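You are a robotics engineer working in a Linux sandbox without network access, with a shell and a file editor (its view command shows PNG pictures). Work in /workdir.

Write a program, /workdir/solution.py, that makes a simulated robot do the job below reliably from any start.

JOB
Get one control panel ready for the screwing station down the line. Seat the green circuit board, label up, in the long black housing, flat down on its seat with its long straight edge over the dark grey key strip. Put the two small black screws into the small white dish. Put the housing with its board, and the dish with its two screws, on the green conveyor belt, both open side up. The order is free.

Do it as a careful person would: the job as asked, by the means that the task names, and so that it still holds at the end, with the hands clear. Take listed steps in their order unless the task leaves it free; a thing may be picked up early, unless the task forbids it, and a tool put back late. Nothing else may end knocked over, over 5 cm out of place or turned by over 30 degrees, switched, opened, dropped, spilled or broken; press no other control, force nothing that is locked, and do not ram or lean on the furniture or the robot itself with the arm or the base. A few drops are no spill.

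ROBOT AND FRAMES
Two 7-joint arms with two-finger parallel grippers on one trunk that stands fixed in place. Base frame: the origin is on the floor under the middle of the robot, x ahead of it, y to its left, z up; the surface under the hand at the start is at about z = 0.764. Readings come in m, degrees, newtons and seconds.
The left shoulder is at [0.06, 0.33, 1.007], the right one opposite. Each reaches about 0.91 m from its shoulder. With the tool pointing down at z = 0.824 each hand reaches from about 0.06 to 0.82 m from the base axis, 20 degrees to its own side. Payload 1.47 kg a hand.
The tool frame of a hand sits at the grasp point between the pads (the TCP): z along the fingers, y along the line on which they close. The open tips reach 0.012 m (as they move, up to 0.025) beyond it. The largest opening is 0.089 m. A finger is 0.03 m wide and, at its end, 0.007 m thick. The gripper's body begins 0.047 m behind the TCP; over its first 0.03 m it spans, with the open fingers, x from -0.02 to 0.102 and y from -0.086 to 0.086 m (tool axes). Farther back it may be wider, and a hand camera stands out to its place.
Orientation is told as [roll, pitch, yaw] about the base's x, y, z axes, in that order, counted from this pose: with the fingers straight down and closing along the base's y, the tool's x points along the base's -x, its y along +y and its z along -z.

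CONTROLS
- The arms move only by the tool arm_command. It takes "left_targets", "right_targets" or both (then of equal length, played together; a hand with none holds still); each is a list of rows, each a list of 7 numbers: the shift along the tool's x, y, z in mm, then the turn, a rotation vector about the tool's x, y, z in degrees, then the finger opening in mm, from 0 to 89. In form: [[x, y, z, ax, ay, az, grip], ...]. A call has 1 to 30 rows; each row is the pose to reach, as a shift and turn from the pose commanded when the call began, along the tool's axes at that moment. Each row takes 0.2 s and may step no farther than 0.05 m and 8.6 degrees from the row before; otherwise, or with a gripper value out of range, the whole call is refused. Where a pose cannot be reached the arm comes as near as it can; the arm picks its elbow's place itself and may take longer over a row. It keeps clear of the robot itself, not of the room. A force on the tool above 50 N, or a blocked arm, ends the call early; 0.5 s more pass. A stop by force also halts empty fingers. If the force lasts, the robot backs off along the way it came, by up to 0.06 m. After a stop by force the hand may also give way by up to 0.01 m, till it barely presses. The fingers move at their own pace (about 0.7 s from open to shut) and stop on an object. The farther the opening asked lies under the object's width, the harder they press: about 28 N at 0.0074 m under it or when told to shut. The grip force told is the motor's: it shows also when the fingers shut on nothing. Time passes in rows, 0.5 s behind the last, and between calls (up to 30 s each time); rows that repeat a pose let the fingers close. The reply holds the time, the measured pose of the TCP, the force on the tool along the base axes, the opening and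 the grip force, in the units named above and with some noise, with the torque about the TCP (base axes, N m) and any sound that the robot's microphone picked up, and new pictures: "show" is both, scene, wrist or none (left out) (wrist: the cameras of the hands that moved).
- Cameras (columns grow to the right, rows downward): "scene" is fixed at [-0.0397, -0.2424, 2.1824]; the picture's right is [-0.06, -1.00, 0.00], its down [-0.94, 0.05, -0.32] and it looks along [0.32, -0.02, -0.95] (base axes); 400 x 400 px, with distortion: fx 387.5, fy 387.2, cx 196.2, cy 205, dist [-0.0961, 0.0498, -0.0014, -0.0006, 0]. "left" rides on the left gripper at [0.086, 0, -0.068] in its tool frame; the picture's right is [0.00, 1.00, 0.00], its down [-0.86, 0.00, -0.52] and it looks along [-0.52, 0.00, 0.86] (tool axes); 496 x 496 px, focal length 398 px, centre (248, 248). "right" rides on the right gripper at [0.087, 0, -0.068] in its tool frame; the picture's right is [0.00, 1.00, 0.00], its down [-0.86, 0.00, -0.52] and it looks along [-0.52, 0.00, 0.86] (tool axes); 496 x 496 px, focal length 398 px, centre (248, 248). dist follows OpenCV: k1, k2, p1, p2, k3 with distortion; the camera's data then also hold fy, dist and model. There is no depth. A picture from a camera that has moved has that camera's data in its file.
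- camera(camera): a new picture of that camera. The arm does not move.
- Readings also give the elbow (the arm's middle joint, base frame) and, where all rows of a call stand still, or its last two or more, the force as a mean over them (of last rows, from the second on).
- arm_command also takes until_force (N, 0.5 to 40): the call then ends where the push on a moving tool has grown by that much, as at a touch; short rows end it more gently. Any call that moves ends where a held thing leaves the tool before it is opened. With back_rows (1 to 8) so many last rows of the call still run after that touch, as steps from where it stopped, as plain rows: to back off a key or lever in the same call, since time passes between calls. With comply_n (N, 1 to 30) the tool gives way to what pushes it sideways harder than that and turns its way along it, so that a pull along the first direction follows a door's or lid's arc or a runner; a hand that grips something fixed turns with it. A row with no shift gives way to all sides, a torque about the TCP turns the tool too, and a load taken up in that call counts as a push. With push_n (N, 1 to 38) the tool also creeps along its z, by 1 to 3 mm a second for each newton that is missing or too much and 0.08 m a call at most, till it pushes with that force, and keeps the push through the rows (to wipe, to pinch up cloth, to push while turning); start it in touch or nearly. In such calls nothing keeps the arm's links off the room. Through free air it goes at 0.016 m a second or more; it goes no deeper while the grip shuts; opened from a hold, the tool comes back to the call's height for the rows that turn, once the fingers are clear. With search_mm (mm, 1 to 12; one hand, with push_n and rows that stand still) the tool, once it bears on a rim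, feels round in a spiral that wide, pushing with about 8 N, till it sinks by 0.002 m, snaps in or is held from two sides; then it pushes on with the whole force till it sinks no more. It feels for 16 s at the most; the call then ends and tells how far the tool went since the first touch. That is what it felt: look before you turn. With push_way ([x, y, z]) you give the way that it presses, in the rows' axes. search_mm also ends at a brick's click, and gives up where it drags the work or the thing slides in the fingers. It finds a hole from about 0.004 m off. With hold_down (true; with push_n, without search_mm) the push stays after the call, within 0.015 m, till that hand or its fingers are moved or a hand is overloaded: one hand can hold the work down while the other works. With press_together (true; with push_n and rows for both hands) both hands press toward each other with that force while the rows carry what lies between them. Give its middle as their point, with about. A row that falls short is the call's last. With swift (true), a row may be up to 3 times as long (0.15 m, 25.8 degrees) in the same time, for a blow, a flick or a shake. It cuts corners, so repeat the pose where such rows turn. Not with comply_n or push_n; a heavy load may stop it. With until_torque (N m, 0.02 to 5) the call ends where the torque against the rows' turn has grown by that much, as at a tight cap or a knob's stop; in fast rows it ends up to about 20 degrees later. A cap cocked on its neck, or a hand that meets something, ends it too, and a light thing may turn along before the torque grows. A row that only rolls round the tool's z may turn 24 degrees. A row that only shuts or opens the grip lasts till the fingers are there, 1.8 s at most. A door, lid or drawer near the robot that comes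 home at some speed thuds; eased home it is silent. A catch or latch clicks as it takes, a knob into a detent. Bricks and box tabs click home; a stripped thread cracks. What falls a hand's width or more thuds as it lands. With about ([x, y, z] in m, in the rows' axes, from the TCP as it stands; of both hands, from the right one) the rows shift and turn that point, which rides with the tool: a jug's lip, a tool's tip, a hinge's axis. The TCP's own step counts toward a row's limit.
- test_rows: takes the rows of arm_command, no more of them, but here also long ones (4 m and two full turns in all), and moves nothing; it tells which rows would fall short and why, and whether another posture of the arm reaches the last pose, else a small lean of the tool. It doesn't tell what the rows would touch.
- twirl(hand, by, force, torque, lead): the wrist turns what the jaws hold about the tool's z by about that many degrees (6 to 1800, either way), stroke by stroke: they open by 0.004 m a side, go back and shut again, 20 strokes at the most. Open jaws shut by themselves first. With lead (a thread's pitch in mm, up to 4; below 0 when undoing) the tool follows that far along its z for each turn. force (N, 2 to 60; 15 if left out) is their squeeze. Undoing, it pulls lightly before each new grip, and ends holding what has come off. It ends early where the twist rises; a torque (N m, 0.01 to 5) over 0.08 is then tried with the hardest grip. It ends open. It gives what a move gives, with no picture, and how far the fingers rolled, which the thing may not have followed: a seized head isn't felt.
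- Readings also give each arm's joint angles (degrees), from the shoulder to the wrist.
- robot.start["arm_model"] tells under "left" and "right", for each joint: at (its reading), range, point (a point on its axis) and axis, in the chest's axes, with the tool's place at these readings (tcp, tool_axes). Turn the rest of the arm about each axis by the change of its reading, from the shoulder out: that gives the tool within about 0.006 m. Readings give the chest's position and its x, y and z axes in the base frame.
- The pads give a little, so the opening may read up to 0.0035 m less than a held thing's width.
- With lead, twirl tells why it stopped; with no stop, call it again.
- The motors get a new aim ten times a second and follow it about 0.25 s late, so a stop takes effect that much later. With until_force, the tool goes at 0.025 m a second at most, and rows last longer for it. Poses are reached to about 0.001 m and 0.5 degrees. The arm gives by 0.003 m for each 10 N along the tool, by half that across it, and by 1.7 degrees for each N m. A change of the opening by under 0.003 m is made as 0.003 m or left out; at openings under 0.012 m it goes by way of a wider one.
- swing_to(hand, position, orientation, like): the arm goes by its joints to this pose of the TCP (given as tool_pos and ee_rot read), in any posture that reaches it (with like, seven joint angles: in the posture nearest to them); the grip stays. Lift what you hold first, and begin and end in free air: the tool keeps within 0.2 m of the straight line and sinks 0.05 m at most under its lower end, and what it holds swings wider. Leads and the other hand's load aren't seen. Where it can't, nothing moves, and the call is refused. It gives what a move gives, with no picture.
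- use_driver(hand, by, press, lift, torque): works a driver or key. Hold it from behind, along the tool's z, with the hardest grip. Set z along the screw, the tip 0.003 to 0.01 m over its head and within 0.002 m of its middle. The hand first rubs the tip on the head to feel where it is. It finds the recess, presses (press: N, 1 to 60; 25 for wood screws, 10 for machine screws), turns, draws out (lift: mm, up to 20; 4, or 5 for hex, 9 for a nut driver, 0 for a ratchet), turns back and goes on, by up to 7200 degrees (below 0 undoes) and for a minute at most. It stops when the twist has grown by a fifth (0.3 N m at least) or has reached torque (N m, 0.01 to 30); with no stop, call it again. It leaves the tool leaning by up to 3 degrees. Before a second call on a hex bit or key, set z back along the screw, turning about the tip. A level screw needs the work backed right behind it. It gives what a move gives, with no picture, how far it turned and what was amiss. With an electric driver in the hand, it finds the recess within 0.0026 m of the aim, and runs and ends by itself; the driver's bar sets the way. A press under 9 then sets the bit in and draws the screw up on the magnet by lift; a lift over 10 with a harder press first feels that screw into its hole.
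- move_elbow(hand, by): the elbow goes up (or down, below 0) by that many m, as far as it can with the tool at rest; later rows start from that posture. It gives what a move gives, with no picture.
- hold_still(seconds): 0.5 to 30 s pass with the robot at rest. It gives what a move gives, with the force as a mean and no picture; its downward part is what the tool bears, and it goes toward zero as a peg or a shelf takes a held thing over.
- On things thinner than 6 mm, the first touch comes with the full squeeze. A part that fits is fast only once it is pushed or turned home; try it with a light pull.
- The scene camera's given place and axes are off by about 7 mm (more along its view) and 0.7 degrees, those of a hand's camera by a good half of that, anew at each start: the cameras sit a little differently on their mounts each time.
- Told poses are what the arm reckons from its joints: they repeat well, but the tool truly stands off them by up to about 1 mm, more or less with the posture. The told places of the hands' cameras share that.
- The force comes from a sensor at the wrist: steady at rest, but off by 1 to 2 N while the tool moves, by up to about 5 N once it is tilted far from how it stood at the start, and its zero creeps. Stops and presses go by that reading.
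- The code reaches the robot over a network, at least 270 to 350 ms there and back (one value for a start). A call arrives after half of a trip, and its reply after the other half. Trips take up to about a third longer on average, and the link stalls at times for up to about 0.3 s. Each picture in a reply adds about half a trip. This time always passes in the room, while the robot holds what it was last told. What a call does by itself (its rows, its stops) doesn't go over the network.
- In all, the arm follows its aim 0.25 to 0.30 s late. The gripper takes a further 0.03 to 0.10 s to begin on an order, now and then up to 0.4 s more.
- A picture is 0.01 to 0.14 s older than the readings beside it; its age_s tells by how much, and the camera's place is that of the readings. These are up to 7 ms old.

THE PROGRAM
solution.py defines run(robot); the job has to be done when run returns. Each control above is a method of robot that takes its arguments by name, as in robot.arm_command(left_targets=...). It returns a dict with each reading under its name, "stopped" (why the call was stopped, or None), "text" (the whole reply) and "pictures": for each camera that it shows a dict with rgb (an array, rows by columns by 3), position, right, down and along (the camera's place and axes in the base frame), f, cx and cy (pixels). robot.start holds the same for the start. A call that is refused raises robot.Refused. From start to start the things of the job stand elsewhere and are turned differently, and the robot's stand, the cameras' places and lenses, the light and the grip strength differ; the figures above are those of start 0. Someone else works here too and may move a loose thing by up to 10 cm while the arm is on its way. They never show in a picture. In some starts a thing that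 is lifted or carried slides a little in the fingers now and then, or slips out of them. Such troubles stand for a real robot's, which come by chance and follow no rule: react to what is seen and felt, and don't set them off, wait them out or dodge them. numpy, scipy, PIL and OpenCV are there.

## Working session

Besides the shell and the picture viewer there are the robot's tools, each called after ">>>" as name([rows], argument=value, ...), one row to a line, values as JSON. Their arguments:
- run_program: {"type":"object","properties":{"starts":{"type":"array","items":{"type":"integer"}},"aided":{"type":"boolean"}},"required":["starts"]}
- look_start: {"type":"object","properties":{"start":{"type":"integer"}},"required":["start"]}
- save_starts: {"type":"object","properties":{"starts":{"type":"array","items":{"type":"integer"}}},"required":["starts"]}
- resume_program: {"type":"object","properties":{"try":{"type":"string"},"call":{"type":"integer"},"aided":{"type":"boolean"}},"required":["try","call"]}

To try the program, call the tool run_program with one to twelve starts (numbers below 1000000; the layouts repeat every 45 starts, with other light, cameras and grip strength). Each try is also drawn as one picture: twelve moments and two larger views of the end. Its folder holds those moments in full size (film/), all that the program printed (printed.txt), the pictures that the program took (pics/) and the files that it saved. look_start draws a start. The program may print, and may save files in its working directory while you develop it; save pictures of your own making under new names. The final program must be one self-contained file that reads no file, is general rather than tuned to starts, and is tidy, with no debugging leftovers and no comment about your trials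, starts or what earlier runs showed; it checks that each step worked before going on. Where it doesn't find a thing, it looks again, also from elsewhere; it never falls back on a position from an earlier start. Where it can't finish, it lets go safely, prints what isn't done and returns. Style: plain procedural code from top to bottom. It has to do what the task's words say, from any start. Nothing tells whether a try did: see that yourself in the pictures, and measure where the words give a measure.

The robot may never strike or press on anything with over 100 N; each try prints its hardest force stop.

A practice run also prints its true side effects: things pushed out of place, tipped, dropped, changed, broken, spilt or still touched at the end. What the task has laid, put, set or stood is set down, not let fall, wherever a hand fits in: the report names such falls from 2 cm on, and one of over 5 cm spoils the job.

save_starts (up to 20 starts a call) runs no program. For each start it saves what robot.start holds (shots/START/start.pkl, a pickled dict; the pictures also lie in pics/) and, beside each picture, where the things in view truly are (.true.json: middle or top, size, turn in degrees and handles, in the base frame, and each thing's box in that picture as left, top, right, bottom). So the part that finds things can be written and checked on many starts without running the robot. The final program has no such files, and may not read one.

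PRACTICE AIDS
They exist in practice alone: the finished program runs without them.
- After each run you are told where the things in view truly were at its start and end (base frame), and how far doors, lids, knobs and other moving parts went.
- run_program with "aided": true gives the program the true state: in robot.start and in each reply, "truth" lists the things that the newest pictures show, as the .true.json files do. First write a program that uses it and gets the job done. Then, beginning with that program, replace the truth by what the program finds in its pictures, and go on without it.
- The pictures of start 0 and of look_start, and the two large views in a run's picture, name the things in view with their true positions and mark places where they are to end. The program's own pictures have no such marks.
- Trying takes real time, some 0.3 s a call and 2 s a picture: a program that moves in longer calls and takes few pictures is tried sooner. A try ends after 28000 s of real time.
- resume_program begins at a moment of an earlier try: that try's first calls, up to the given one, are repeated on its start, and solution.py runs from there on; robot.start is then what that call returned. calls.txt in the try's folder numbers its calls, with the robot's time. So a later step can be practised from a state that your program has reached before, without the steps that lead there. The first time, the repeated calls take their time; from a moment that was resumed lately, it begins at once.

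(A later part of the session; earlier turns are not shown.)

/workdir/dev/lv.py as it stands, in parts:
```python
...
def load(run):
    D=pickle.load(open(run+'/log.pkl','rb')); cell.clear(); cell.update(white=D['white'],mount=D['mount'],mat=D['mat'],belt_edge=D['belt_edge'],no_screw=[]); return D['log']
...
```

```bash
cd /workdir && cat src/d_find.py
```

```text
# ---------------------------------------------------------------- finding the things

def on_belt(pose, edge_of=None):
    """Whether a part's middle, or with its outline all of it, lies over the belt."""
    if edge_of is None:
        return pose[1, 3] < cell["belt_edge"]
    x, y = grid(40, 130, 5)
    return spread(pose, x, y)[edge_of(x, y) <= 0][:, 1].max() < cell["belt_edge"] - 0.015


def ground(pose):
    return BELT_Z if on_belt(pose) else MAT_Z


def lane():
    """The x along which things pass between the mat and the belt, in front of the screwdriver."""
    return cell["mat"][0, 0] + 0.05


def find_belt_edge(view):
    """The y at which the wide green belt begins."""
    plane = frame(*view["camera"][:2, 3], BELT_Z)
    x, y = grid(60, 220, 2)
    green = (mosaic([view], green_field, plane, x + 100, y) > 0).mean(axis=0) > 0.5
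    width = np.argmin(np.r_[green, False])
    if not 100 < width < len(green):
        raise Setback("the edge of the belt is not in sight")
    return plane[1, 3] + MM * y[0, width]


def find_mat(views, plane, half):
    """The lowest and the highest x and y of the white mat."""
    x, y = grid(*half, 3)
    white = cv2.morphologyEx(np.uint8(mosaic(views, mat_field, plane, x, y) > 0), cv2.MORPH_OPEN, disc(9))
    rows, columns = (np.flatnonzero(count > 0.35 * count.max()) for count in (white.sum(axis=1), white.sum(axis=0)))
    if len(rows) < 50 or len(columns) < 50:
        raise Setback("the mat is not in sight")
    return spread(plane, x, y)[rows[[0, -1]], columns[[0, -1]], :2]


def spot_board(views, near, half, pitch):
    score, pose = sweep(views, green_field, board_stencil, upright(near, near[2, 3] + MM * BOARD_TOP),
                        half, pitch, range(0, 360, 4))
    return raised(pose, -MM * BOARD_TOP) if score > 0.4 else None


def spot_housing(views, near, half, pitch):
    score, pose = sweep(views, dark_field, housing_stencil, upright(near, MAT_Z + 0.026),
                        half, pitch, range(-90, 90, 2))
    return upright(pose, ground(pose)) if score > 0.3 else None


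def spot_dish(view, near, half):
    return sweep([view], rim_field, dish_stencil, frame(*near[:2, 3], BELT_Z + DISH_HEIGHT), (half, half), 1,
                 range(-90, 90, 3))


def measure_dish(views, near):
    """The dish's whole pose, also where it lies askew, or None."""
    guesses = [near] + [raised(spot_dish(view, near, 170)[1], -DISH_HEIGHT) for view in views]
    dish, agree = max((fit_part(views, guess, DISH_MARKS, (5, 5, 6, 6, 6, 3), (6, 3, 1.5)) for guess in guesses),
                      key=lambda fit: fit[1])
    return dish if agree >= 18 * len(views) else None


def measure_board(views, near):
    """The board's whole pose, also where it lies askew, or None."""
    board = spot_board(views[:1], near, (170, 170), 1.5)
    if board is not None:
        board, agree = fit_part(views, board, BOARD_MARKS, (8, 8, 20, 10, 10, 4), (5, 3, 1.5))
        if agree >= 24 * len(views):
            return board
    return None


def without_green(view):
    return dict(view, clear=view["clear"] * (cv2.blur(view["green"], (3, 3)) < 0.1))


def measure_housing(views, near, hints=()):
    """The housing's whole pose, with the key strip on the side of +x, or None."""
    guesses, outline = list(hints), spot_housing(views, near, (220, 220), 1.5)
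    if outline is not None:
        guesses += [outline @ frame(MM * aside, yaw=turn) for aside in (0, -6, 6) for turn in (0, 180)]
    views = [without_green(view) for view in views]
    fits = [fit_part(views, guess, HOUSING_MARKS, (8, 8, 10, 4, 4, 3), (6, 4, 2)) for guess in guesses]
    housing, agree = max(fits, key=lambda fit: fit[1], default=(None, 0))
    return housing if agree >= 4 + 2 * len(views) else None


def is_seated(views, board, housing, slack=1.0):
    board, agree = fit_part(views, board, SEATED_MARKS, (3, 3, 3, 3, 3, 3), (3, 1.5))
    off = step_between(housing @ frame(*(MM * SEAT_AT)), board)
    return agree >= 15 * len(views) and (np.abs(off) < slack * np.array([3.0, 3.0, 1.2, 1.0, 1.8, 2.0])).all()


def spot_screws(view, near, half, palest=0.55):
    """Small black blobs alone on white or green: the pose of each, with x along it, and its area."""
    plane = frame(*near[:2, 3], ground(near) + 0.003)
    x, y = grid(half, half, 0.5)
    (light, clear), (tint, _), (green, _) = (flatten(view, view[layer], plane, x, y)
                                             for layer in ("light", "tint", "green"))
    light = cv2.blur(light, (3, 3))
    plain = ((light > 0.3) & (tint < 0.2 * light)) | (green > 0.1)
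    dark = light < 0.65 * cv2.morphologyEx(light, cv2.MORPH_CLOSE, disc(29))
    _, labels, stats, centres = cv2.connectedComponentsWithStats(np.uint8(dark))
    distance = np.hypot(*grid(14, 14, 0.5))
    ring = (distance > 8) & (distance < 12)
    screws = []
    for label in np.flatnonzero((stats[:, cv2.CC_STAT_AREA] > 30) & (stats[:, 2:4].max(axis=1) < 50)):
        column, row = np.round(centres[label]).astype(int)
        window = np.s_[max(row - 28, 0):row + 29, max(column - 28, 0):column + 29]
        if light[window].shape != ring.shape or plain[window][ring].mean() < 0.6:
            continue
        shade = light[window] / np.median(light[window][ring])
        core = np.unravel_index(np.where(labels[window] == label, shade, 9).argmin(), shade.shape)
        pieces = cv2.connectedComponents(np.uint8(shade < min((1 + shade[core]) / 2, 2 * palest - 0.35)))[1]
        blob = pieces == pieces[core]
        area = blob.sum() / 4
        if shade[core] < palest and 12 < area < 100 and distance[blob].max() < 13 and clear[window][blob].all():
            points = np.stack([x[window][blob], y[window][blob]], axis=1)
            along = np.linalg.eigh(np.cov(points.T))[1][:, 1]
            pose = plane @ frame(*(MM * points.mean(axis=0)), 0, np.degrees(np.arctan2(along[1], along[0])))
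            screws.append((upright(pose, ground(pose)), area))
    return screws


def covers(part, edge_of, pose, margin):
    return part is not None and edge_of(*local(part, pose[:3, 3])) < margin


def bare(views, plane, x, y):
    """Where there is nothing but white or green ground."""
    return (mosaic(views, mat_field, plane, x, y) > 0) | (mosaic(views, green_field, plane, x, y) > 0)


def loose_screws(views, scene):
    """What looks like a screw on the mat or the belt."""
    screws = []
    for view in views:
        for screw, _ in spot_screws(view, view["camera"], 240):
            low, high = cell["mat"][:, 0]
            over_table = ((on_belt(screw) or low - 0.01 < screw[0, 3] < high + 0.04)
                          and bare(views, screw, *grid(12, 12, 2)).mean() > 0.65)
            taken = (covers(scene["dish"], dish_edge, screw, 0) or covers(scene["board"], board_edge, screw, 0)
                     or covers(scene["housing"], housing_edge, screw, -5))
            if over_table and not taken and all(gap(screw, other) > 0.012 for other in screws):
                screws.append(screw)
    return screws


def screws_in(dish, view):
    """The screws in the dish; two that touch are told apart by their size."""
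    return [screw for screw, area in spot_screws(view, dish, 70, palest=0.42) if covers(dish, dish_edge, screw, -1)
            for _ in range(1 if area < 40 else 2)]


def room_map(views, near, half, dish, mine):
    """A function that tells how far (mm) points are from all that is no bare mat or belt.

    mine tells which points belong to the thing that is to be moved.
    """
    plane = frame(*near[:2, 3], ground(near))
    x, y = grid(*half, 1)
    points = spread(plane, x, y)
    free = cv2.medianBlur(np.uint8(bare(views, plane, x, y)), 3) > 0
    if dish is not None:
        free &= dish_edge(*local(dish, points)) > 0
    room = cv2.distanceTransform(np.uint8(free | mine(points)), cv2.DIST_L2, 5)

    def room_at(places):
        rows, columns = (np.clip(np.round(value + size).astype(int), 0, 2 * size)
                         for value, size in zip(local(plane, places), half))
        return room[rows, columns]

    return room_at
```

```bash
cd /workdir && cat src/e_move.py
```

```text
# ---------------------------------------------------------------- moving the hands

def hand_pose(hand):
    roll, pitch, yaw = cell["reply"][hand + "_ee_rot"]
    return frame(*cell["reply"][hand + "_tool_pos"], yaw, pitch, roll) @ frame(yaw=180)


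def width(hand):
    return cell["reply"][hand + "_width"] / MM


def bearing(hand, pose):
    x, y = pose[:2, 3] - SHOULDER[hand]
    return np.degrees(np.arctan2(y, x))


def radius(hand, pose):
    return np.linalg.norm(pose[:2, 3] - SHOULDER[hand])


def wrist_turn(hand, pose):
    """About how far the right wrist, or the left one the other way, is turned in a pose."""
    return wrap(bearing(hand, pose) - heading(pose))


def command(hand, poses, **options):
    """Sends a hand through up to 30 poses and returns why it was stopped, if it was."""
    here = hand_pose(hand)
    rows = [np.r_[step_between(here, pose) * TOOL_SIGNS, cell["opening"][hand]].tolist() for pose in poses]
    cell["reply"] = cell["robot"].arm_command(**{hand + "_targets": rows}, **options)
    return cell["reply"]["stopped"]


def grip(hand, opening):
    cell["opening"][hand] = opening
    command(hand, [hand_pose(hand)] * 2)


def line(start, end, stride):
    step = step_between(start, end)
    count = int(np.ceil(max(np.linalg.norm(step[:3]) / stride, np.linalg.norm(step[3:]) / 6, 1)))
    return [start @ shifted(step * k / count) for k in range(1, count + 1)]


def move(hand, *goals, stride=25):
    poses = [pose for start, end in zip([hand_pose(hand), *goals], goals) for pose in line(start, end, stride)]
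    for first in range(0, len(poses), 28):
        stopped = command(hand, poses[first:first + 28])
        if stopped:
            raise Setback(f"the {hand} hand was {stopped}")
    off = step_between(hand_pose(hand), goals[-1])
    if np.linalg.norm(off[:3]) > 8 or np.linalg.norm(off[3:]) > 4:
        raise Setback(f"the {hand} hand fell short of its goal")


def lower(hand, goal, beyond):
    """Lowers a hand to a touch, slowly near the goal; returns how far above it (mm) it ends."""
    for _ in range(2):
        here = hand_pose(hand)
        near = raised(goal, np.clip(here[2, 3] - goal[2, 3], -beyond, 0.004))
        poses = line(here, near, 5) + line(near, raised(goal, -beyond), max(1.5, beyond / MM / 10))
        stopped = command(hand, poses[:30], until_force=4)
        height = (hand_pose(hand)[2, 3] - goal[2, 3]) / MM
        if not stopped or height < 1.5:
            break
    return height


def fly(hand, goal, opening=89):
    """Takes an empty hand to a pose by way of a safe height, with the elbow up."""
    here = hand_pose(hand)
    if here[2, 3] < SAFE_Z - 0.01:
        move(hand, raised(here, SAFE_Z - here[2, 3]))
    if opening != cell["opening"][hand]:
        grip(hand, opening)
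    above = raised(goal, max(SAFE_Z - goal[2, 3], 0))
    side = 1 if hand == "right" else -1
    posture = np.array([side * bearing(hand, goal), 0, 0, 120, 0, 60,
                        side * np.clip(wrist_turn(hand, goal), -160, 160)])
    angles = Rotation.from_matrix((above @ frame(yaw=180))[:3, :3]).as_euler("xyz", degrees=True)
    cell["reply"] = cell["robot"].swing_to(hand=hand, position=above[:3, 3].tolist(),
                                           orientation=angles.tolist(), like=posture.tolist())
    if cell["reply"]["stopped"]:
        raise Setback(f"the {hand} hand was {cell['reply']['stopped']}")
    if goal[2, 3] < SAFE_Z:
        move(hand, goal)


def park(hand):
    if gap(hand_pose(hand), frame(*PARK[hand])) > 0.01:
        fly(hand, frame(*PARK[hand]))


def look(hand):
    command(hand, [hand_pose(hand)], show="wrist")
    return make_view(hand, cell["reply"]["pictures"][hand], hand_pose(hand), width(hand))


def look_at(hand, target, distance, turn=0, tilt=0):
    """A picture of a place from above; near the shoulder and far from it the view has to slant."""
    tilt = max(tilt, min(200 * (0.47 - radius(hand, target)), CAMERA_SLANT))
    sight = frame(*target[:3, 3], bearing(hand, target) + turn, tilt) @ frame(z=distance)
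    fly(hand, sight @ frame(pitch=-CAMERA_SLANT) @ frame(*-CAMERA_AT))
    return look(hand)


def look_around(hand, target):
    return [look_at(hand, target, 0.25, turn, tilt) for turn, tilt in ((0, 0), (-75, 20), (75, 20))]


def holds(hand):
    return hand in cell["held"] and width(hand) > cell["opening"][hand] + 1.5


def take(hand, name, part, opening, least, most):
    """Shuts the fingers on a part of a known width."""
    before = cell["opening"][hand]
    grip(hand, opening)
    if not least < width(hand) < most:
        grip(hand, before)
        raise Setback(f"the fingers did not get hold of the {name}")
    here = hand_pose(hand)
    cell["held"][hand] = {"name": name, "release": before, "from": here, "way": [],
                          "middle": apply(np.linalg.inv(here), part[:3, 3])}


def carry(hand, goal):
    """Moves a held part's middle on a straight line, turning it the way that the wrist has room for."""
    held, here = cell["held"][hand], hand_pose(hand)
    held["way"].append(here)
    wrist = cell["reply"][hand + "_joint angles"][6] * (1 if hand == "right" else -1)
    wrist += bearing(hand, goal) - bearing(hand, here)
    turn = min(wrap(heading(goal) - heading(here)) + np.array([0, -360, 360]), key=lambda by: abs(wrist - by))
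    start, end = apply(here, held["middle"]), apply(goal, held["middle"])
    shares = np.linspace(0, 1, int(abs(turn) // 35) + 2)[1:-1]
    move(hand, *[frame(*(start + share * (end - start)), share * turn) @ frame(*-start) @ here for share in shares],
         goal)
    if not holds(hand):
        raise Setback(f"the {held['name']} slipped out of the fingers")


def transport(hand, goal):
    """Carries a part, by way of the lane where it goes onto the belt or leaves it."""
    start, end = (apply(pose, cell["held"][hand]["middle"]) for pose in (hand_pose(hand), goal))
    edge = cell["belt_edge"]
    if (start[1] < edge) != (end[1] < edge):
        for y in (start[1], end[1]):
            carry(hand, frame(lane() - end[0], (y if y < edge else max(y, edge + 0.22)) - end[1]) @ goal)
    carry(hand, goal)


def release(hand, opening=None):
    """Opens the fingers and draws them straight back."""
    held = cell["held"].pop(hand)
    grip(hand, held["release"] if opening is None else opening)
    move(hand, hand_pose(hand) @ frame(z=0.04), stride=12)


def put_back(hand):
    """After a setback: sets down what the hand still holds, where it was taken if that works."""
    if holds(hand):
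        rest = cell["held"][hand]["from"]
        try:
            for pose in cell["held"][hand]["way"][:0:-1]:
                carry(hand, pose)
        except (Setback, cell["robot"].Refused) as trouble:
            print("On the way back:", trouble)
        lower(hand, raised(hand_pose(hand), rest[2, 3] - hand_pose(hand)[2, 3]), 0.02)
        release(hand)
    else:
        grip(hand, cell["held"].pop(hand)["release"])
```

```bash
cd /workdir && cat src/f_steps.py
```

```text
# ---------------------------------------------------------------- looking the work over

def survey(number):
    """Looks over the mat and the belt, from other places in each round."""
    shift_x, shift_y = [(0, 0), (0.03, -0.03), (-0.03, 0.03), (0.03, 0.03), (-0.03, -0.03)][number % 5]

    def overview(x, y):
        place = frame(x + shift_x, y + shift_y, MAT_Z)
        return look_at("right", place, 0.38, turn=-bearing("right", place))

    middle, half = frame(0.46, -0.31, MAT_Z), (380, 650)
    views = [overview(0.55, y) for y in (0.11, -0.11, -0.33)]
    if "mat" not in cell:
        cell["mat"] = find_mat(views, middle, half)
    views.append(overview(lane() - 0.06, -0.68))
    if "belt_edge" not in cell:
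        cell["belt_edge"] = find_belt_edge(views[-1])
    board = spot_board(views, middle, half, 2)
    housing = None if board is None else spot_housing(views, board, (150, 150), 2)
    if housing is None or gap(housing, board) > 0.02:
        housing = spot_housing(views, middle, half, 2)
    scene = {"views": views, "board": board, "housing": None, "seated": False}
    for near in (housing, cell.get("last_housing")):
        if near is not None and scene["housing"] is None:
            attempt(inspect_panel, scene, near)
    if "right" not in cell["mount"]:
        raise Setback("the housing is not in sight")
    scene["dish"] = spot_dish(views)
    scene["screws"] = loose_screws(views, scene)
    return scene


def calibrate(views, near, measure, marks, agree_needed):
    """Fits the way in which a camera sits on its mount to views of a part that lies flat."""
    hand = views[0]["hand"]
    seen = [(view, measure([view], near)) for view in views]
    seen = [(view, pose) for view, pose in seen if pose is not None]
    if len(seen) < 2:
        raise Setback(f"the {hand} camera has too few clear views")
    # Each view shows the part off its true place by the camera's shift on its mount.
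    terms = np.vstack([np.c_[-view["camera"][:3, :3], np.eye(3, 2)] for view, _ in seen])
    places = np.concatenate([pose[:3, 3] - (0, 0, ground(pose)) for _, pose in seen])
    *shift, x, y = np.linalg.lstsq(terms, places, rcond=None)[0]
    cell["mount"][hand] = frame(*shift)
    pose = frame(x, y, ground(seen[0][1]), heading(seen[0][1]))
    _, agree = fit_part(views, pose, marks, (5, 5, 0.3, 0.05, 0.05, 2), (5, 3, 2), (5, 5, 8, 0.4, 0.4, 0.4))
    if agree < agree_needed:
        del cell["mount"][hand]
        raise Setback(f"the views of the {hand} camera do not agree")


def inspect_panel(scene, near):
    """Measures the housing closely, and the board if it lies in or on it."""
    views = look_around("right", raised(near, 0.015))
    if "right" not in cell["mount"]:
        calibrate(views, near, measure_housing, HOUSING_MARKS, 25)
    board = measure_board(views, near @ frame(*(MM * SEAT_AT)))
    hints = [cell.get("last_housing"), None if board is None else board @ frame(*(-MM * SEAT_AT))]
    housing = measure_housing(views, near, [hint for hint in hints if hint is not None])
    if housing is None:
        raise Setback("the housing does not show clearly")
    scene["housing"] = cell["last_housing"] = housing
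    scene["seated"] = board is not None and is_seated(views, board, housing)
    if board is not None:
        scene["board"] = board


def inspect_dish(scene):
    """Measures the dish closely and counts its screws; returns the view."""
    if scene["dish"] is None:
        raise Setback("the dish is not in sight")
    for _ in range(3):
        view = look_at("right", scene["dish"], 0.27)
        dish = spot_dish([view], scene["dish"], 170)
        if dish is None:
            break
        moved, scene["dish"] = gap(dish, scene["dish"]), dish
        if moved < 0.03:
            scene["in_dish"] = screws_in(dish, view)
            return view
    raise Setback("the dish does not show clearly")


def finger_room(room_at, grasp, opening):
    """How much room (mm) the open fingers have at a grasp."""
    x, y = grid(15, 5, 2.5)
    return min(room_at(spread(grasp, x, side * (y + opening / 2 + 5))).min() for side in (-1, 1))


# ---------------------------------------------------------------- the panel

def pick_board(hand, board):
    """Lifts the board by its connector; returns its pose in the hand."""
    for _ in range(3):
        fly(hand, board @ frame(*(MM * CONNECTOR_GRIP)) @ frame(z=0.07), 22)
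        seen = measure_board([look(hand)], board)
        if seen is None:
            raise Setback("the board is not where it was")
        off, board = step_between(board, seen), seen
        if np.linalg.norm(off[:3]) < 15 and np.linalg.norm(off[3:]) < 15:
            break
    if lean(board) < 2 and board[2, 3] < ground(board) + 0.004:
        board = upright(board, ground(board))
    grasp = board @ frame(*(MM * CONNECTOR_GRIP))
    move(hand, grasp @ frame(z=0.025))
    move(hand, grasp @ frame(z=0.012))
    if lower(hand, grasp, 0.003) > 3.5:
        raise Setback("the fingers did not get down beside the connector")
    move(hand, hand_pose(hand) @ frame(z=0.001))
    take(hand, "board", board, 0, 4.5, 10)
    held = np.linalg.inv(hand_pose(hand)) @ board
    carry(hand, raised(upright(board, ground(board)), CARRY + max(board[2, 3] - ground(board) - 0.03, 0))
          @ np.linalg.inv(held))
    return board_in_hand(hand, look(hand), held)


def board_in_hand(hand, view, held):
    here = hand_pose(hand)
    board, agree = fit_part([view], here @ held, BOARD_MARKS, (5, 2, 5, 4, 8, 3), (6, 3, 1.5))
    if agree < 20:
        board = measure_board([view], here @ held)
    if board is None:
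        raise Setback("the board does not show in the fingers")
    return np.linalg.inv(here) @ board


def bring_board_nearer(scene):
    """The left hand lays the board on a free part of the mat that the right one reaches."""
    board = scene["board"]
    room_at = room_map(scene["views"], frame(*cell["mat"].mean(axis=0)), (200, 440), scene["dish"],
                       lambda points: board_edge(*local(board, points)) < 10)
    x, y = grid(28, 72, 4)
    low, high = cell["mat"]
    best, spot = 8.0, None
    for at_x in np.arange(low[0] + 0.09, high[0] - 0.05, 0.015):
        for at_y in np.arange(low[1] + 0.09, high[1] - 0.09, 0.015):
            for turn in range(-90, 91, 30):
                place = frame(at_x, at_y, MAT_Z, heading(board) + turn)
                grasp = place @ frame(*(MM * CONNECTOR_GRIP))
                if all(radius(hand, grasp) < REACH - 0.04 and abs(wrist_turn(hand, grasp)) < 155 for hand in SHOULDER):
                    worth = min(room_at(spread(place, x, y)).min(), 35) - 10 * gap(place, board) - abs(turn) / 60
                    if worth > best:
                        best, spot = worth, place
    if spot is None:
        raise Setback("there is no free place for the board")
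    park("right")
    if "left" not in cell["mount"]:
        calibrate(look_around("left", board), board, measure_board, BOARD_MARKS, 100)
    goal = spot @ np.linalg.inv(pick_board("left", board))
    carry("left", raised(goal, CARRY))
    lower("left", goal, 0.01)
    release("left")
    park("left")
    scene["board"] = spot


def seat_board(scene):
    if scene["board"] is None:
        raise Setback("the board is not in sight")
    if radius("right", scene["board"] @ frame(*(MM * CONNECTOR_GRIP))) > REACH:
        bring_board_nearer(scene)
    held, housing = pick_board("right", scene["board"]), scene["housing"]
    for nudge_x, nudge_y in ((0, 0), (-0.8, 0.6), (-0.8, -0.6), (0, 1.2)):
        seat = frame(*(MM * (SEAT_AT + (nudge_x, nudge_y, 0))))
        # Held a little to the side, the board leaves the key strip in sight.
        transport("right", housing @ seat @ frame(-0.012, 0, 0.029) @ np.linalg.inv(held))
        view = look("right")
        held = board_in_hand("right", view, held)
        housing, agree = fit_part([without_green(view)], housing, HOUSING_MARKS, (3, 3, 0.5, 0.1, 0.1, 1), (4, 2))
        if agree < 6:
            raise Setback("the housing is not where it was")
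        goal = housing @ seat @ np.linalg.inv(held)
        move("right", raised(goal, 0.026))
        move("right", raised(goal, 0.021))
        move("right", raised(goal, 0.016))
        height = lower("right", goal, 0.004)
        view = look("right")
        held = board_in_hand("right", view, held)
        if height < 2 and is_seated([view], hand_pose("right") @ held, housing, slack=1.5):
            release("right")
            inspect_panel(scene, housing)
            if not scene["seated"]:
                raise Setback("the board does not lie flat on its seat")
            return
        move("right", raised(hand_pose("right"), 0.026), stride=10)
    raise Setback("the board does not go down on its seat")


def set_on_belt(part, place):
    held = np.linalg.inv(part) @ hand_pose("right")
    carry("right", upright(part, max(part[2, 3] + 0.03, MAT_Z + CARRY)) @ held)
    transport("right", upright(place, MAT_Z + CARRY) @ held)
    if lower("right", place @ held, 0.025) > 20:
        raise Setback("something is in the way on the belt")
    release("right")


def place_on_belt(part, grasp, asides, depth, other):
    """The first of the places beside the lane that keeps clear of the other part."""
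    turn = min((0, 180), key=lambda yaw: abs(wrap(yaw + heading(grasp) - heading(part) + 20))
               + abs(wrap(yaw - heading(part))))
    poses = [frame(lane() + aside, cell["belt_edge"] - depth, BELT_Z, turn) for aside in asides]
    if other is None or not on_belt(other):
        return poses[0]
    return max(poses, key=lambda pose: min(abs(pose[0, 3] - other[0, 3]), 0.11))


def check_panel(board):
    seen, agree = fit_part([look("right")], board, SEATED_MARKS, (4, 4, 1, 1, 1, 3), (5, 2))
    if agree < 10 or gap(seen, board) > 0.005:
        raise Setback("the housing is not where it was")


def ship_housing(scene):
    housing = scene["housing"]
    view = look_at("right", housing, 0.27)
    room_at = room_map([view], housing, (150, 150), scene["dish"],
                       lambda points: housing_edge(*local(housing, points)) < 4)
    grasp = max((housing @ frame(0, MM * along, 0.024, turn) for along in range(-24, 25, 8) for turn in (-90, 90)),
                key=lambda pose: min(finger_room(room_at, pose, 82), 5) - 100 * gap(pose, housing)
                - abs(wrist_turn("right", pose) - 20) / 100)
    fly("right", grasp @ frame(z=0.06), 82)
    check_panel(scene["board"])
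    move("right", grasp @ frame(z=0.035))
    height = lower("right", grasp, 0)
    if height > 13:
        raise Setback("the fingers did not get down beside the housing")
    if height > 2:
        move("right", hand_pose("right") @ frame(z=0.004))
    check_panel(scene["board"])
    take("right", "housing", housing, 50, 65, 74)
    place = place_on_belt(housing, grasp, (-0.13, -0.20, 0), 0.18, scene["dish"])
    set_on_belt(housing, place)
    scene["housing"] = cell["last_housing"] = place


def do_panel(scene):
    if scene["housing"] is None:
        raise Setback("the housing is not in sight")
    if not scene["seated"]:
        seat_board(scene)
    housing, dish = scene["housing"], scene["dish"]
    blocks_lane = housing[0, 3] > lane() - 0.09 and not (dish is not None and on_belt(dish, dish_edge))
    if not on_belt(housing, housing_edge) or lean(housing) > 3 or blocks_lane:
        ship_housing(scene)


# ---------------------------------------------------------------- the screws

def nearest_screw(view, near, dish, within):
    screws = [screw for screw, _ in spot_screws(view, near, within + 20)
              if gap(screw, near) < MM * within and not covers(dish, dish_edge, screw, 0)]
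    return min(screws, key=lambda screw: gap(screw, near), default=None)


def pick_screw(view, seen, dish):
    room_at = room_map([view], seen, (80, 80), dish, lambda points: np.hypot(*local(seen, points)) < 8)
    grasps = [(frame(MM * along, 0, MM * finger_length(18), 0), turn) for along in (0, -4, 4, -8, 8)
              for turn in range(0, 360, 10)]
    offset, turn = max(grasps, key=lambda grasp: (
        min(finger_room(room_at, seen @ frame(yaw=grasp[1]) @ grasp[0], 18), 10)
        - 200 * abs(grasp[0][0, 3]) - abs(wrap(2 * grasp[1])) / 50
        - max(abs(wrist_turn("right", seen @ frame(yaw=grasp[1]))) - 90, 0) / 10))
    grasp = seen @ frame(yaw=turn) @ offset
    fly("right", raised(grasp, 0.05), 18)
    again = nearest_screw(look("right"), seen, dish, 6)
    if again is None:
        raise Setback("a screw is not where it was")
    grasp[:2, 3] += again[:2, 3] - seen[:2, 3]
    move("right", raised(grasp, 0.03))
    if lower("right", grasp, 0.005) > 3:
        raise Setback("the fingers did not get down beside the screw")
    take("right", "screw", again, 0, 1.8, 12)
    carry("right", raised(grasp, CARRY))


def check_dish(dish):
    """Makes sure that the dish is still there; returns it as the hand now sees it."""
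    seen = spot_dish([look("right")], dish, 100)
    if seen is None or gap(seen, dish) > 0.012 or abs(wrap(2 * (heading(seen) - heading(dish)))) > 16:
        raise Setback("the dish is not where it was")
    return frame(*(seen[:3, 3] - dish[:3, 3])) @ dish


def drop_pose(dish, inside):
    """Where the fingers go in the dish: along it, at the end away from the screws in it."""
    end = max((dish @ frame(0, side * 0.015, DISH_FLOOR + MM * finger_length(12)) for side in (-1, 1)),
              key=lambda pose: min([gap(pose, screw) for screw in inside] + [1]))
    return min((end @ frame(yaw=turn) for turn in (-90, 90)), key=lambda pose: abs(wrist_turn("right", pose)))


def put_screw_in_dish(scene):
    dish = scene["dish"]
    goal = drop_pose(dish, scene["in_dish"])
    # From a step back the camera sees the whole dish beyond the fingers.
    transport("right", goal @ frame(-0.025, 0, CARRY - DISH_FLOOR))
    goal[:2, 3] += check_dish(dish)[:2, 3] - dish[:2, 3]
    carry("right", raised(goal, 0.025))
    if lower("right", goal, 0.004) > 8:
        raise Setback("the fingers did not get down into the dish")
    move("right", raised(hand_pose("right"), 0.0015))
    release("right", 13)
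    count = len(scene["in_dish"])
    inspect_dish(scene)
    if len(scene["in_dish"]) <= count:
        raise Setback("the screw is not in the dish")


def fill_dish(scene):
    inspect_dish(scene)
    for place in scene["screws"]:
        if len(scene["in_dish"]) < 2:
            view = look_at("right", place, 0.27)
            screw = nearest_screw(view, place, scene["dish"], 20)
            if screw is not None:
                pick_screw(view, screw, scene["dish"])
                put_screw_in_dish(scene)
    if len(scene["in_dish"]) < 2:
        raise Setback("a screw is not in sight")


def ship_dish(scene):
    view = inspect_dish(scene)
    dish = scene["dish"]
    if on_belt(dish, dish_edge):
        return
    room_at = room_map([view], dish, (100, 100), None, lambda points: dish_edge(*local(dish, points)) < 4)
    grasp = max((dish @ frame(0, MM * along, 0.0235, turn) for along in range(-15, 16, 5) for turn in (-90, 90)),
                key=lambda pose: min(finger_room(room_at, pose, 72), 8) - 200 * gap(pose, dish)
                - abs(wrist_turn("right", pose)) / 100)
    fly("right", raised(grasp, 0.06), 72)
    seen = check_dish(dish)
    grasp[:2, 3] += seen[:2, 3] - dish[:2, 3]
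    move("right", raised(grasp, 0.025))
    height = lower("right", grasp, 0)
    if height > 10:
        raise Setback("the fingers did not get down beside the dish")
    if height > 2:
        move("right", raised(hand_pose("right"), 0.002))
    take("right", "dish", seen, 45, 55, 64)
    place = place_on_belt(seen, grasp, (0, -0.13, 0.10), 0.11, scene["housing"])
    set_on_belt(seen, place)
    scene["dish"] = place


# ---------------------------------------------------------------- the whole job

def still_to_do(scene):
    housing, dish = scene.get("housing"), scene.get("dish")
    checks = {"the board is not seated in the housing": scene.get("seated"),
              "the housing is not on the belt":
                  housing is not None and on_belt(housing, housing_edge) and lean(housing) <= 3,
              "the two screws are not in the dish": len(scene.get("in_dish", [])) >= 2,
              "the dish is not on the belt": dish is not None and on_belt(dish, dish_edge)}
    return [words for words, done in checks.items() if not done]


def work(number):
    """One round: a survey, whatever is left to do, and a close look at the result."""
    park("right")
    park("left")
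    scene = cell["scene"] = survey(number)
    for task in (do_panel, fill_dish, ship_dish):
        # A task that keeps failing is passed over once, as the next one may clear its way.
        cell["turns"][task] += 1
        if cell["turns"][task] % PATIENCE:
            task(scene)
    inspect_dish(scene)
    if scene["housing"] is not None:
        inspect_panel(scene, scene["housing"])
    if still_to_do(scene):
        raise Setback("; ".join(still_to_do(scene)))


def attempt(step, *arguments):
    """Runs a step and tells whether it worked."""
    try:
        step(*arguments)
    except (Setback, cell["robot"].Refused) as trouble:
        print("Setback:", trouble)
        return False
    return True


def run(robot):
    cell.clear()
    cell.update(robot=robot, reply=robot.start, opening={"left": 89, "right": 89}, held={},
                white={}, mount={}, scene={}, turns=Counter())
    for number in range(ROUNDS):
        if attempt(work, number):
            break
        for hand in list(cell["held"]):
            attempt(put_back, hand)
    for hand in SHOULDER:
        attempt(park, hand)
    undone = still_to_do(cell["scene"])
    print("Not done: " + "; ".join(undone) if undone else "The panel and its screws are on the belt.")
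```

```bash
cd /workdir && ls shots | head -60 | tr '\n' ' '; ls shots/0 shots/0/pics; cat dev/ed.py dev/dbg.py dev/chaos.py mk.sh; python - <<'E'
import json,glob
f=sorted(glob.glob('shots/0/pics/*scene*.true.json'))[0]
print(open(f).read()[:1500])
E
```

```text
0 1 10 11 12 13 14 15 16 17 18 19 2 20 21 22 23 24 25 26 27 28 29 3 30 31 32 33 34 35 36 37 38 39 4 40 41 42 43 44 5 6 7 8 9 shots/0:
pics
start.pkl

shots/0/pics:
000_left.json
000_left.png
000_left.true.json
000_right.json
000_right.png
000_right.true.json
000_scene.json
000_scene.png
000_scene.true.json
def sub(path,a,b):
    s=open(path).read(); assert s.count(a)==1,(path,a,s.count(a)); open(path,'w').write(s.replace(a,b))
def block(path,a,b,new):
    s=open(path).read(); i=s.index(a); j=s.index(b,i) if b else len(s); open(path,'w').write(s[:i]+new+s[j:])
A='src/a_head.py'; B='src/b_geo.py'; c='src/c_vis.py'; d='src/d_find.py'; e='src/e_move.py'; f='src/f_steps.py'


# ======== development wrapper ========
import pickle, time, traceback
np.set_printoptions(precision=2, suppress=True, linewidth=200)
LOG=[]; TXT=[]
def say(*a): TXT.append('%6.1f '%cell['reply'].get('time',0)+' '.join(str(x) for x in a))
def short(v):
    if isinstance(v,np.ndarray) and v.shape==(4,4): return '<%.1f %.1f %.1f h%.1f l%.1f>'%(*(v[:3,3]*1000),heading(v),lean(v))
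    if isinstance(v,dict): return '{view}' if 'camera' in v else '{..}'
    if isinstance(v,(list,tuple)): return '['+' '.join(short(x) for x in v[:6])+']' if len(v)<9 else '[..]'
    if isinstance(v,(float,np.floating)): return '%.3g'%v
    if callable(v): return getattr(v,'__name__','f')
    return str(v)
def traced(name,args=True,res=True):
    f=globals()[name]
    def g(*a,**k):
        if not res: say('>>',name,*([short(x) for x in a] if args else []))
        try: r=f(*a,**k)
        except Exception as e:
            say('!!',name,repr(e)[:300]); raise
        if res: say('  ',name,*([short(x) for x in a] if args else []),'->',short(r))
        return r
    g.__name__=name; g.__wrapped__=f; globals()[name]=g
for n in ('fit_part','spot_board','spot_housing','spot_screws','screws_in','loose_screws','find_belt_edge','find_mat'): traced(n,False)
traced('lower'); traced('spot_dish',False)
for n in ('survey','pick_board','bring_board_nearer','seat_board','ship_housing','pick_screw','put_screw_in_dish','ship_dish','fill_dish','put_back','inspect_panel','inspect_dish','carry','release','take'): traced(n,True,False)
_seated=is_seated
def is_seated(v,b,h,slack=1.0):
    r=_seated(v,b,h,slack)
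    b2,n=fit_part.__wrapped__(v,b,SEATED_MARKS,(3,3,3,3,3,3),(3,1.5))
    say('   SEAT',step_between(h,b2),n,r)
    return r
_mv=make_view
def make_view(hand,picture,G,w):
    LOG.append(dict(hand=hand,pic=picture,G=G,w=w,truth=cell['reply'].get('truth'),mount=dict(cell['mount']),t=cell['reply']['time']))
    say('   PIC',len(LOG)-1,hand,short(G),'w%.1f'%w,np.round(cell['reply'][hand+'_joint angles']).astype(int))
    return _mv(hand,picture,G,w)
_cmd=command
def command(hand,poses,**o):
    r=_cmd(hand,poses,**o)
    if r and 'until_force' not in o: say('   STOP',r)
    elif r: say('   touch',str(r)[:60],np.array(cell['reply'][hand+'_wrist_force']))
    if 'sound' in cell['reply'] and cell['reply']['sound']: say('   SOUND',cell['reply']['sound'])
    return r
_grip=grip
def grip(hand,o):
    _grip(hand,o); say('   grip',hand,o,'%.1f'%width(hand),cell['reply'][hand+'_finger_force'])
_run=run
def run(robot):
    try: _run(robot)
    except Exception: print(traceback.format_exc()[-900:])
    print('t',cell['reply'].get('time'),'pics',len(LOG))
    open('trace.txt','w').write('\n'.join(TXT)+'\n')
    pickle.dump(dict(log=LOG,white=cell['white'],mount=cell['mount'],mat=cell.get('mat'),belt_edge=cell.get('belt_edge')),open('log.pkl','wb'))

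# ======== practice only: the hand lets go on the way, to try the ways back ========
import os
CH=dict(done=0)
_move=move
def move(hand,*goals,stride=25):
    h=cell['held'].get(hand)
    if h and PLAN and h['name']==PLAN[0][0]:
        here=hand_pose(hand)
        if gap(here,goals[-1])>0.04:
            CH['done']+=1
            if CH['done']==PLAN[0][1]:
                poses=[p for a,b in zip([here,*goals],goals) for p in line(a,b,stride)]
                n=max(1,int(len(poses)*PLAN[0][2])); 
                for i in range(0,n,28): command(hand,poses[i:min(i+28,n)])
                grip(hand,min(h['release']+6,89)); say('CHAOS',PLAN.pop(0)); CH['done']=0
                raise Setback('chaos')
    return _move(hand,*goals,stride=stride)
PLANS=[[('board',1,1.0),('housing',1,0.6),('dish',2,0.55)],
       [('board',1,0.85),('housing',1,0.85),('screw',1,0.9),('dish',2,0.75)],
       [('board',1,0.7),('housing',1,0.4),('screw',1,1.0),('dish',2,0.95)],
       [('board',1,0.93),('housing',2,0.5),('dish',1,0.5),('dish',2,0.65)]]
_run2=run
def run(robot):
    global PLAN
    PLAN=list(PLANS[int(abs(robot.start['left_tool_pos'][1])*1e4)%4]); print('PLAN',PLAN)
    _run2(robot)
#!/bin/bash
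cd /workdir; cat src/a_head.py src/b_geo.py src/c_vis.py src/d_find.py src/e_move.py src/f_steps.py > solution.py
cp solution.py dev/clean.py
for f in "$@"; do cat dev/$f.py >> solution.py; done
python -c "import solution" && wc -l solution.py
{"time_s": 0.0, "things": [{"name": "circuit board", "centre": [0.426, 0.106, 0.765], "size": [0.148, 0.059, 0.011], "yaw": -37.0, "tilt": 0, "foot_top_z": [0.76, 0.771], "box": [83, 198, 113, 231]}, {"name": "board seat", "top": [0.421, -0.248, 0.772], "size": [0.15, 0.062], "yaw": -90.0}, {"name": "small black screw", "centre": [0.394, -0.05, 0.762], "size": [0.006, 0.006, 0.01], "yaw": -177.0, "tilt": 79, "foot_top_z": [0.757, 0.766]}, {"name": "screw dish", "top": [0.537, -0.048, 0.762], "size": [0.073, 0.048], "yaw": 100.0}, {"name": "small black screw", "centre": [0.534, -0.23, 0.762], "size": [0.006, 0.006, 0.01], "yaw": 147.0, "tilt": 79, "foot_top_z": [0.757, 0.766]}, {"name": "panel housing", "centre": [0.419, -0.249, 0.775], "size": [0.264, 0.07, 0.03], "yaw": -90.0, "tilt": 0, "foot_top_z": [0.76, 0.79], "box": [157, 200, 225, 222]}, {"name": "conveyor belt", "centre": [0.285, -0.786, 0.728], "size": [0.5, 3.19, 0.072], "yaw": -90.0, "tilt": 0, "foot_top_z": [0.692, 0.764], "box": [237, -5, 402, 414]}, {"name": "screw dish", "centre": [0.537, -0.048, 0.769], "size": [0.085, 0.06, 0.018], "yaw": 100.0, "tilt": 0, "foot_top_z": [0.76, 0.778], "box": [127, 177, 150, 196]}, {"name": "broad dust brush", "centre": [0.661, -0.04, 0.768], "size": [0.22, 0.051, 0.017], "yaw": 92.0, "tilt": 0, "foot_top_z": [0.76, 0.777], "handles": [[0.663, -0.104, 0.768]], "box": [119, 152, 165, 165]}, {"name": "screwdriver bit", "centre": [0.466, -0.478, 0.771], "moves": "turns", "axis":
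```

```bash
cd /workdir && python - <<'E'
import json,glob,numpy as np
for s in range(45):
    T={}
    for f in glob.glob(f'shots/{s}/pics/*.true.json'):
        for t in json.load(open(f))['things']:
            if 'centre' in t and t['name'] in('small black screw','screw dish','circuit board','panel housing'):
                T[(t['name'],tuple(t['centre']))]=t
    o=[]
    for (n,c),t in sorted(T.items()):
        r=np.hypot(c[0]-.06,c[1]+.33); l=np.hypot(c[0]-.06,c[1]-.33)
        if r>0.62: o.append(f"{n.split()[-1]}({c[0]:.2f},{c[1]:.2f}) r{r:.3f} l{l:.2f}")
    n=sum(k[0]=='small black screw' for k in T)
    if o or n!=2: print(s,n,o)
E
```

```text
1 1 []
2 1 ['board(0.58,0.18) r0.730 l0.55']
3 0 []
5 1 ['board(0.60,-0.01) r0.628 l0.64']
7 1 []
8 0 []
9 0 ['board(0.60,0.16) r0.733 l0.57']
11 0 ['board(0.58,0.12) r0.689 l0.57']
12 2 ['board(0.50,0.15) r0.649 l0.47']
13 0 []
15 1 []
16 0 ['board(0.52,0.09) r0.622 l0.52', 'dish(0.70,-0.32) r0.637 l0.91']
17 1 ['dish(0.70,-0.37) r0.640 l0.95']
18 0 []
19 0 []
20 1 []
21 1 ['board(0.56,0.13) r0.680 l0.54']
23 2 ['board(0.62,0.16) r0.743 l0.59']
24 0 ['board(0.53,0.09) r0.628 l0.53']
25 1 []
26 2 ['board(0.53,0.10) r0.640 l0.52']
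27 2 ['board(0.59,0.09) r0.681 l0.58']
29 2 ['board(0.44,0.17) r0.625 l0.41']
30 1 ['board(0.49,0.12) r0.629 l0.48', 'dish(0.69,-0.38) r0.631 l0.95']
32 1 []
33 0 ['board(0.53,0.12) r0.653 l0.52']
34 1 []
35 1 ['board(0.57,0.11) r0.674 l0.56']
37 2 ['board(0.51,0.19) r0.693 l0.47']
40 0 ['board(0.50,0.15) r0.649 l0.48']
42 1 ['dish(0.68,-0.34) r0.623 l0.92']
43 2 ['board(0.49,0.14) r0.639 l0.48']
44 2 ['board(0.64,0.18) r0.771 l0.59']
```

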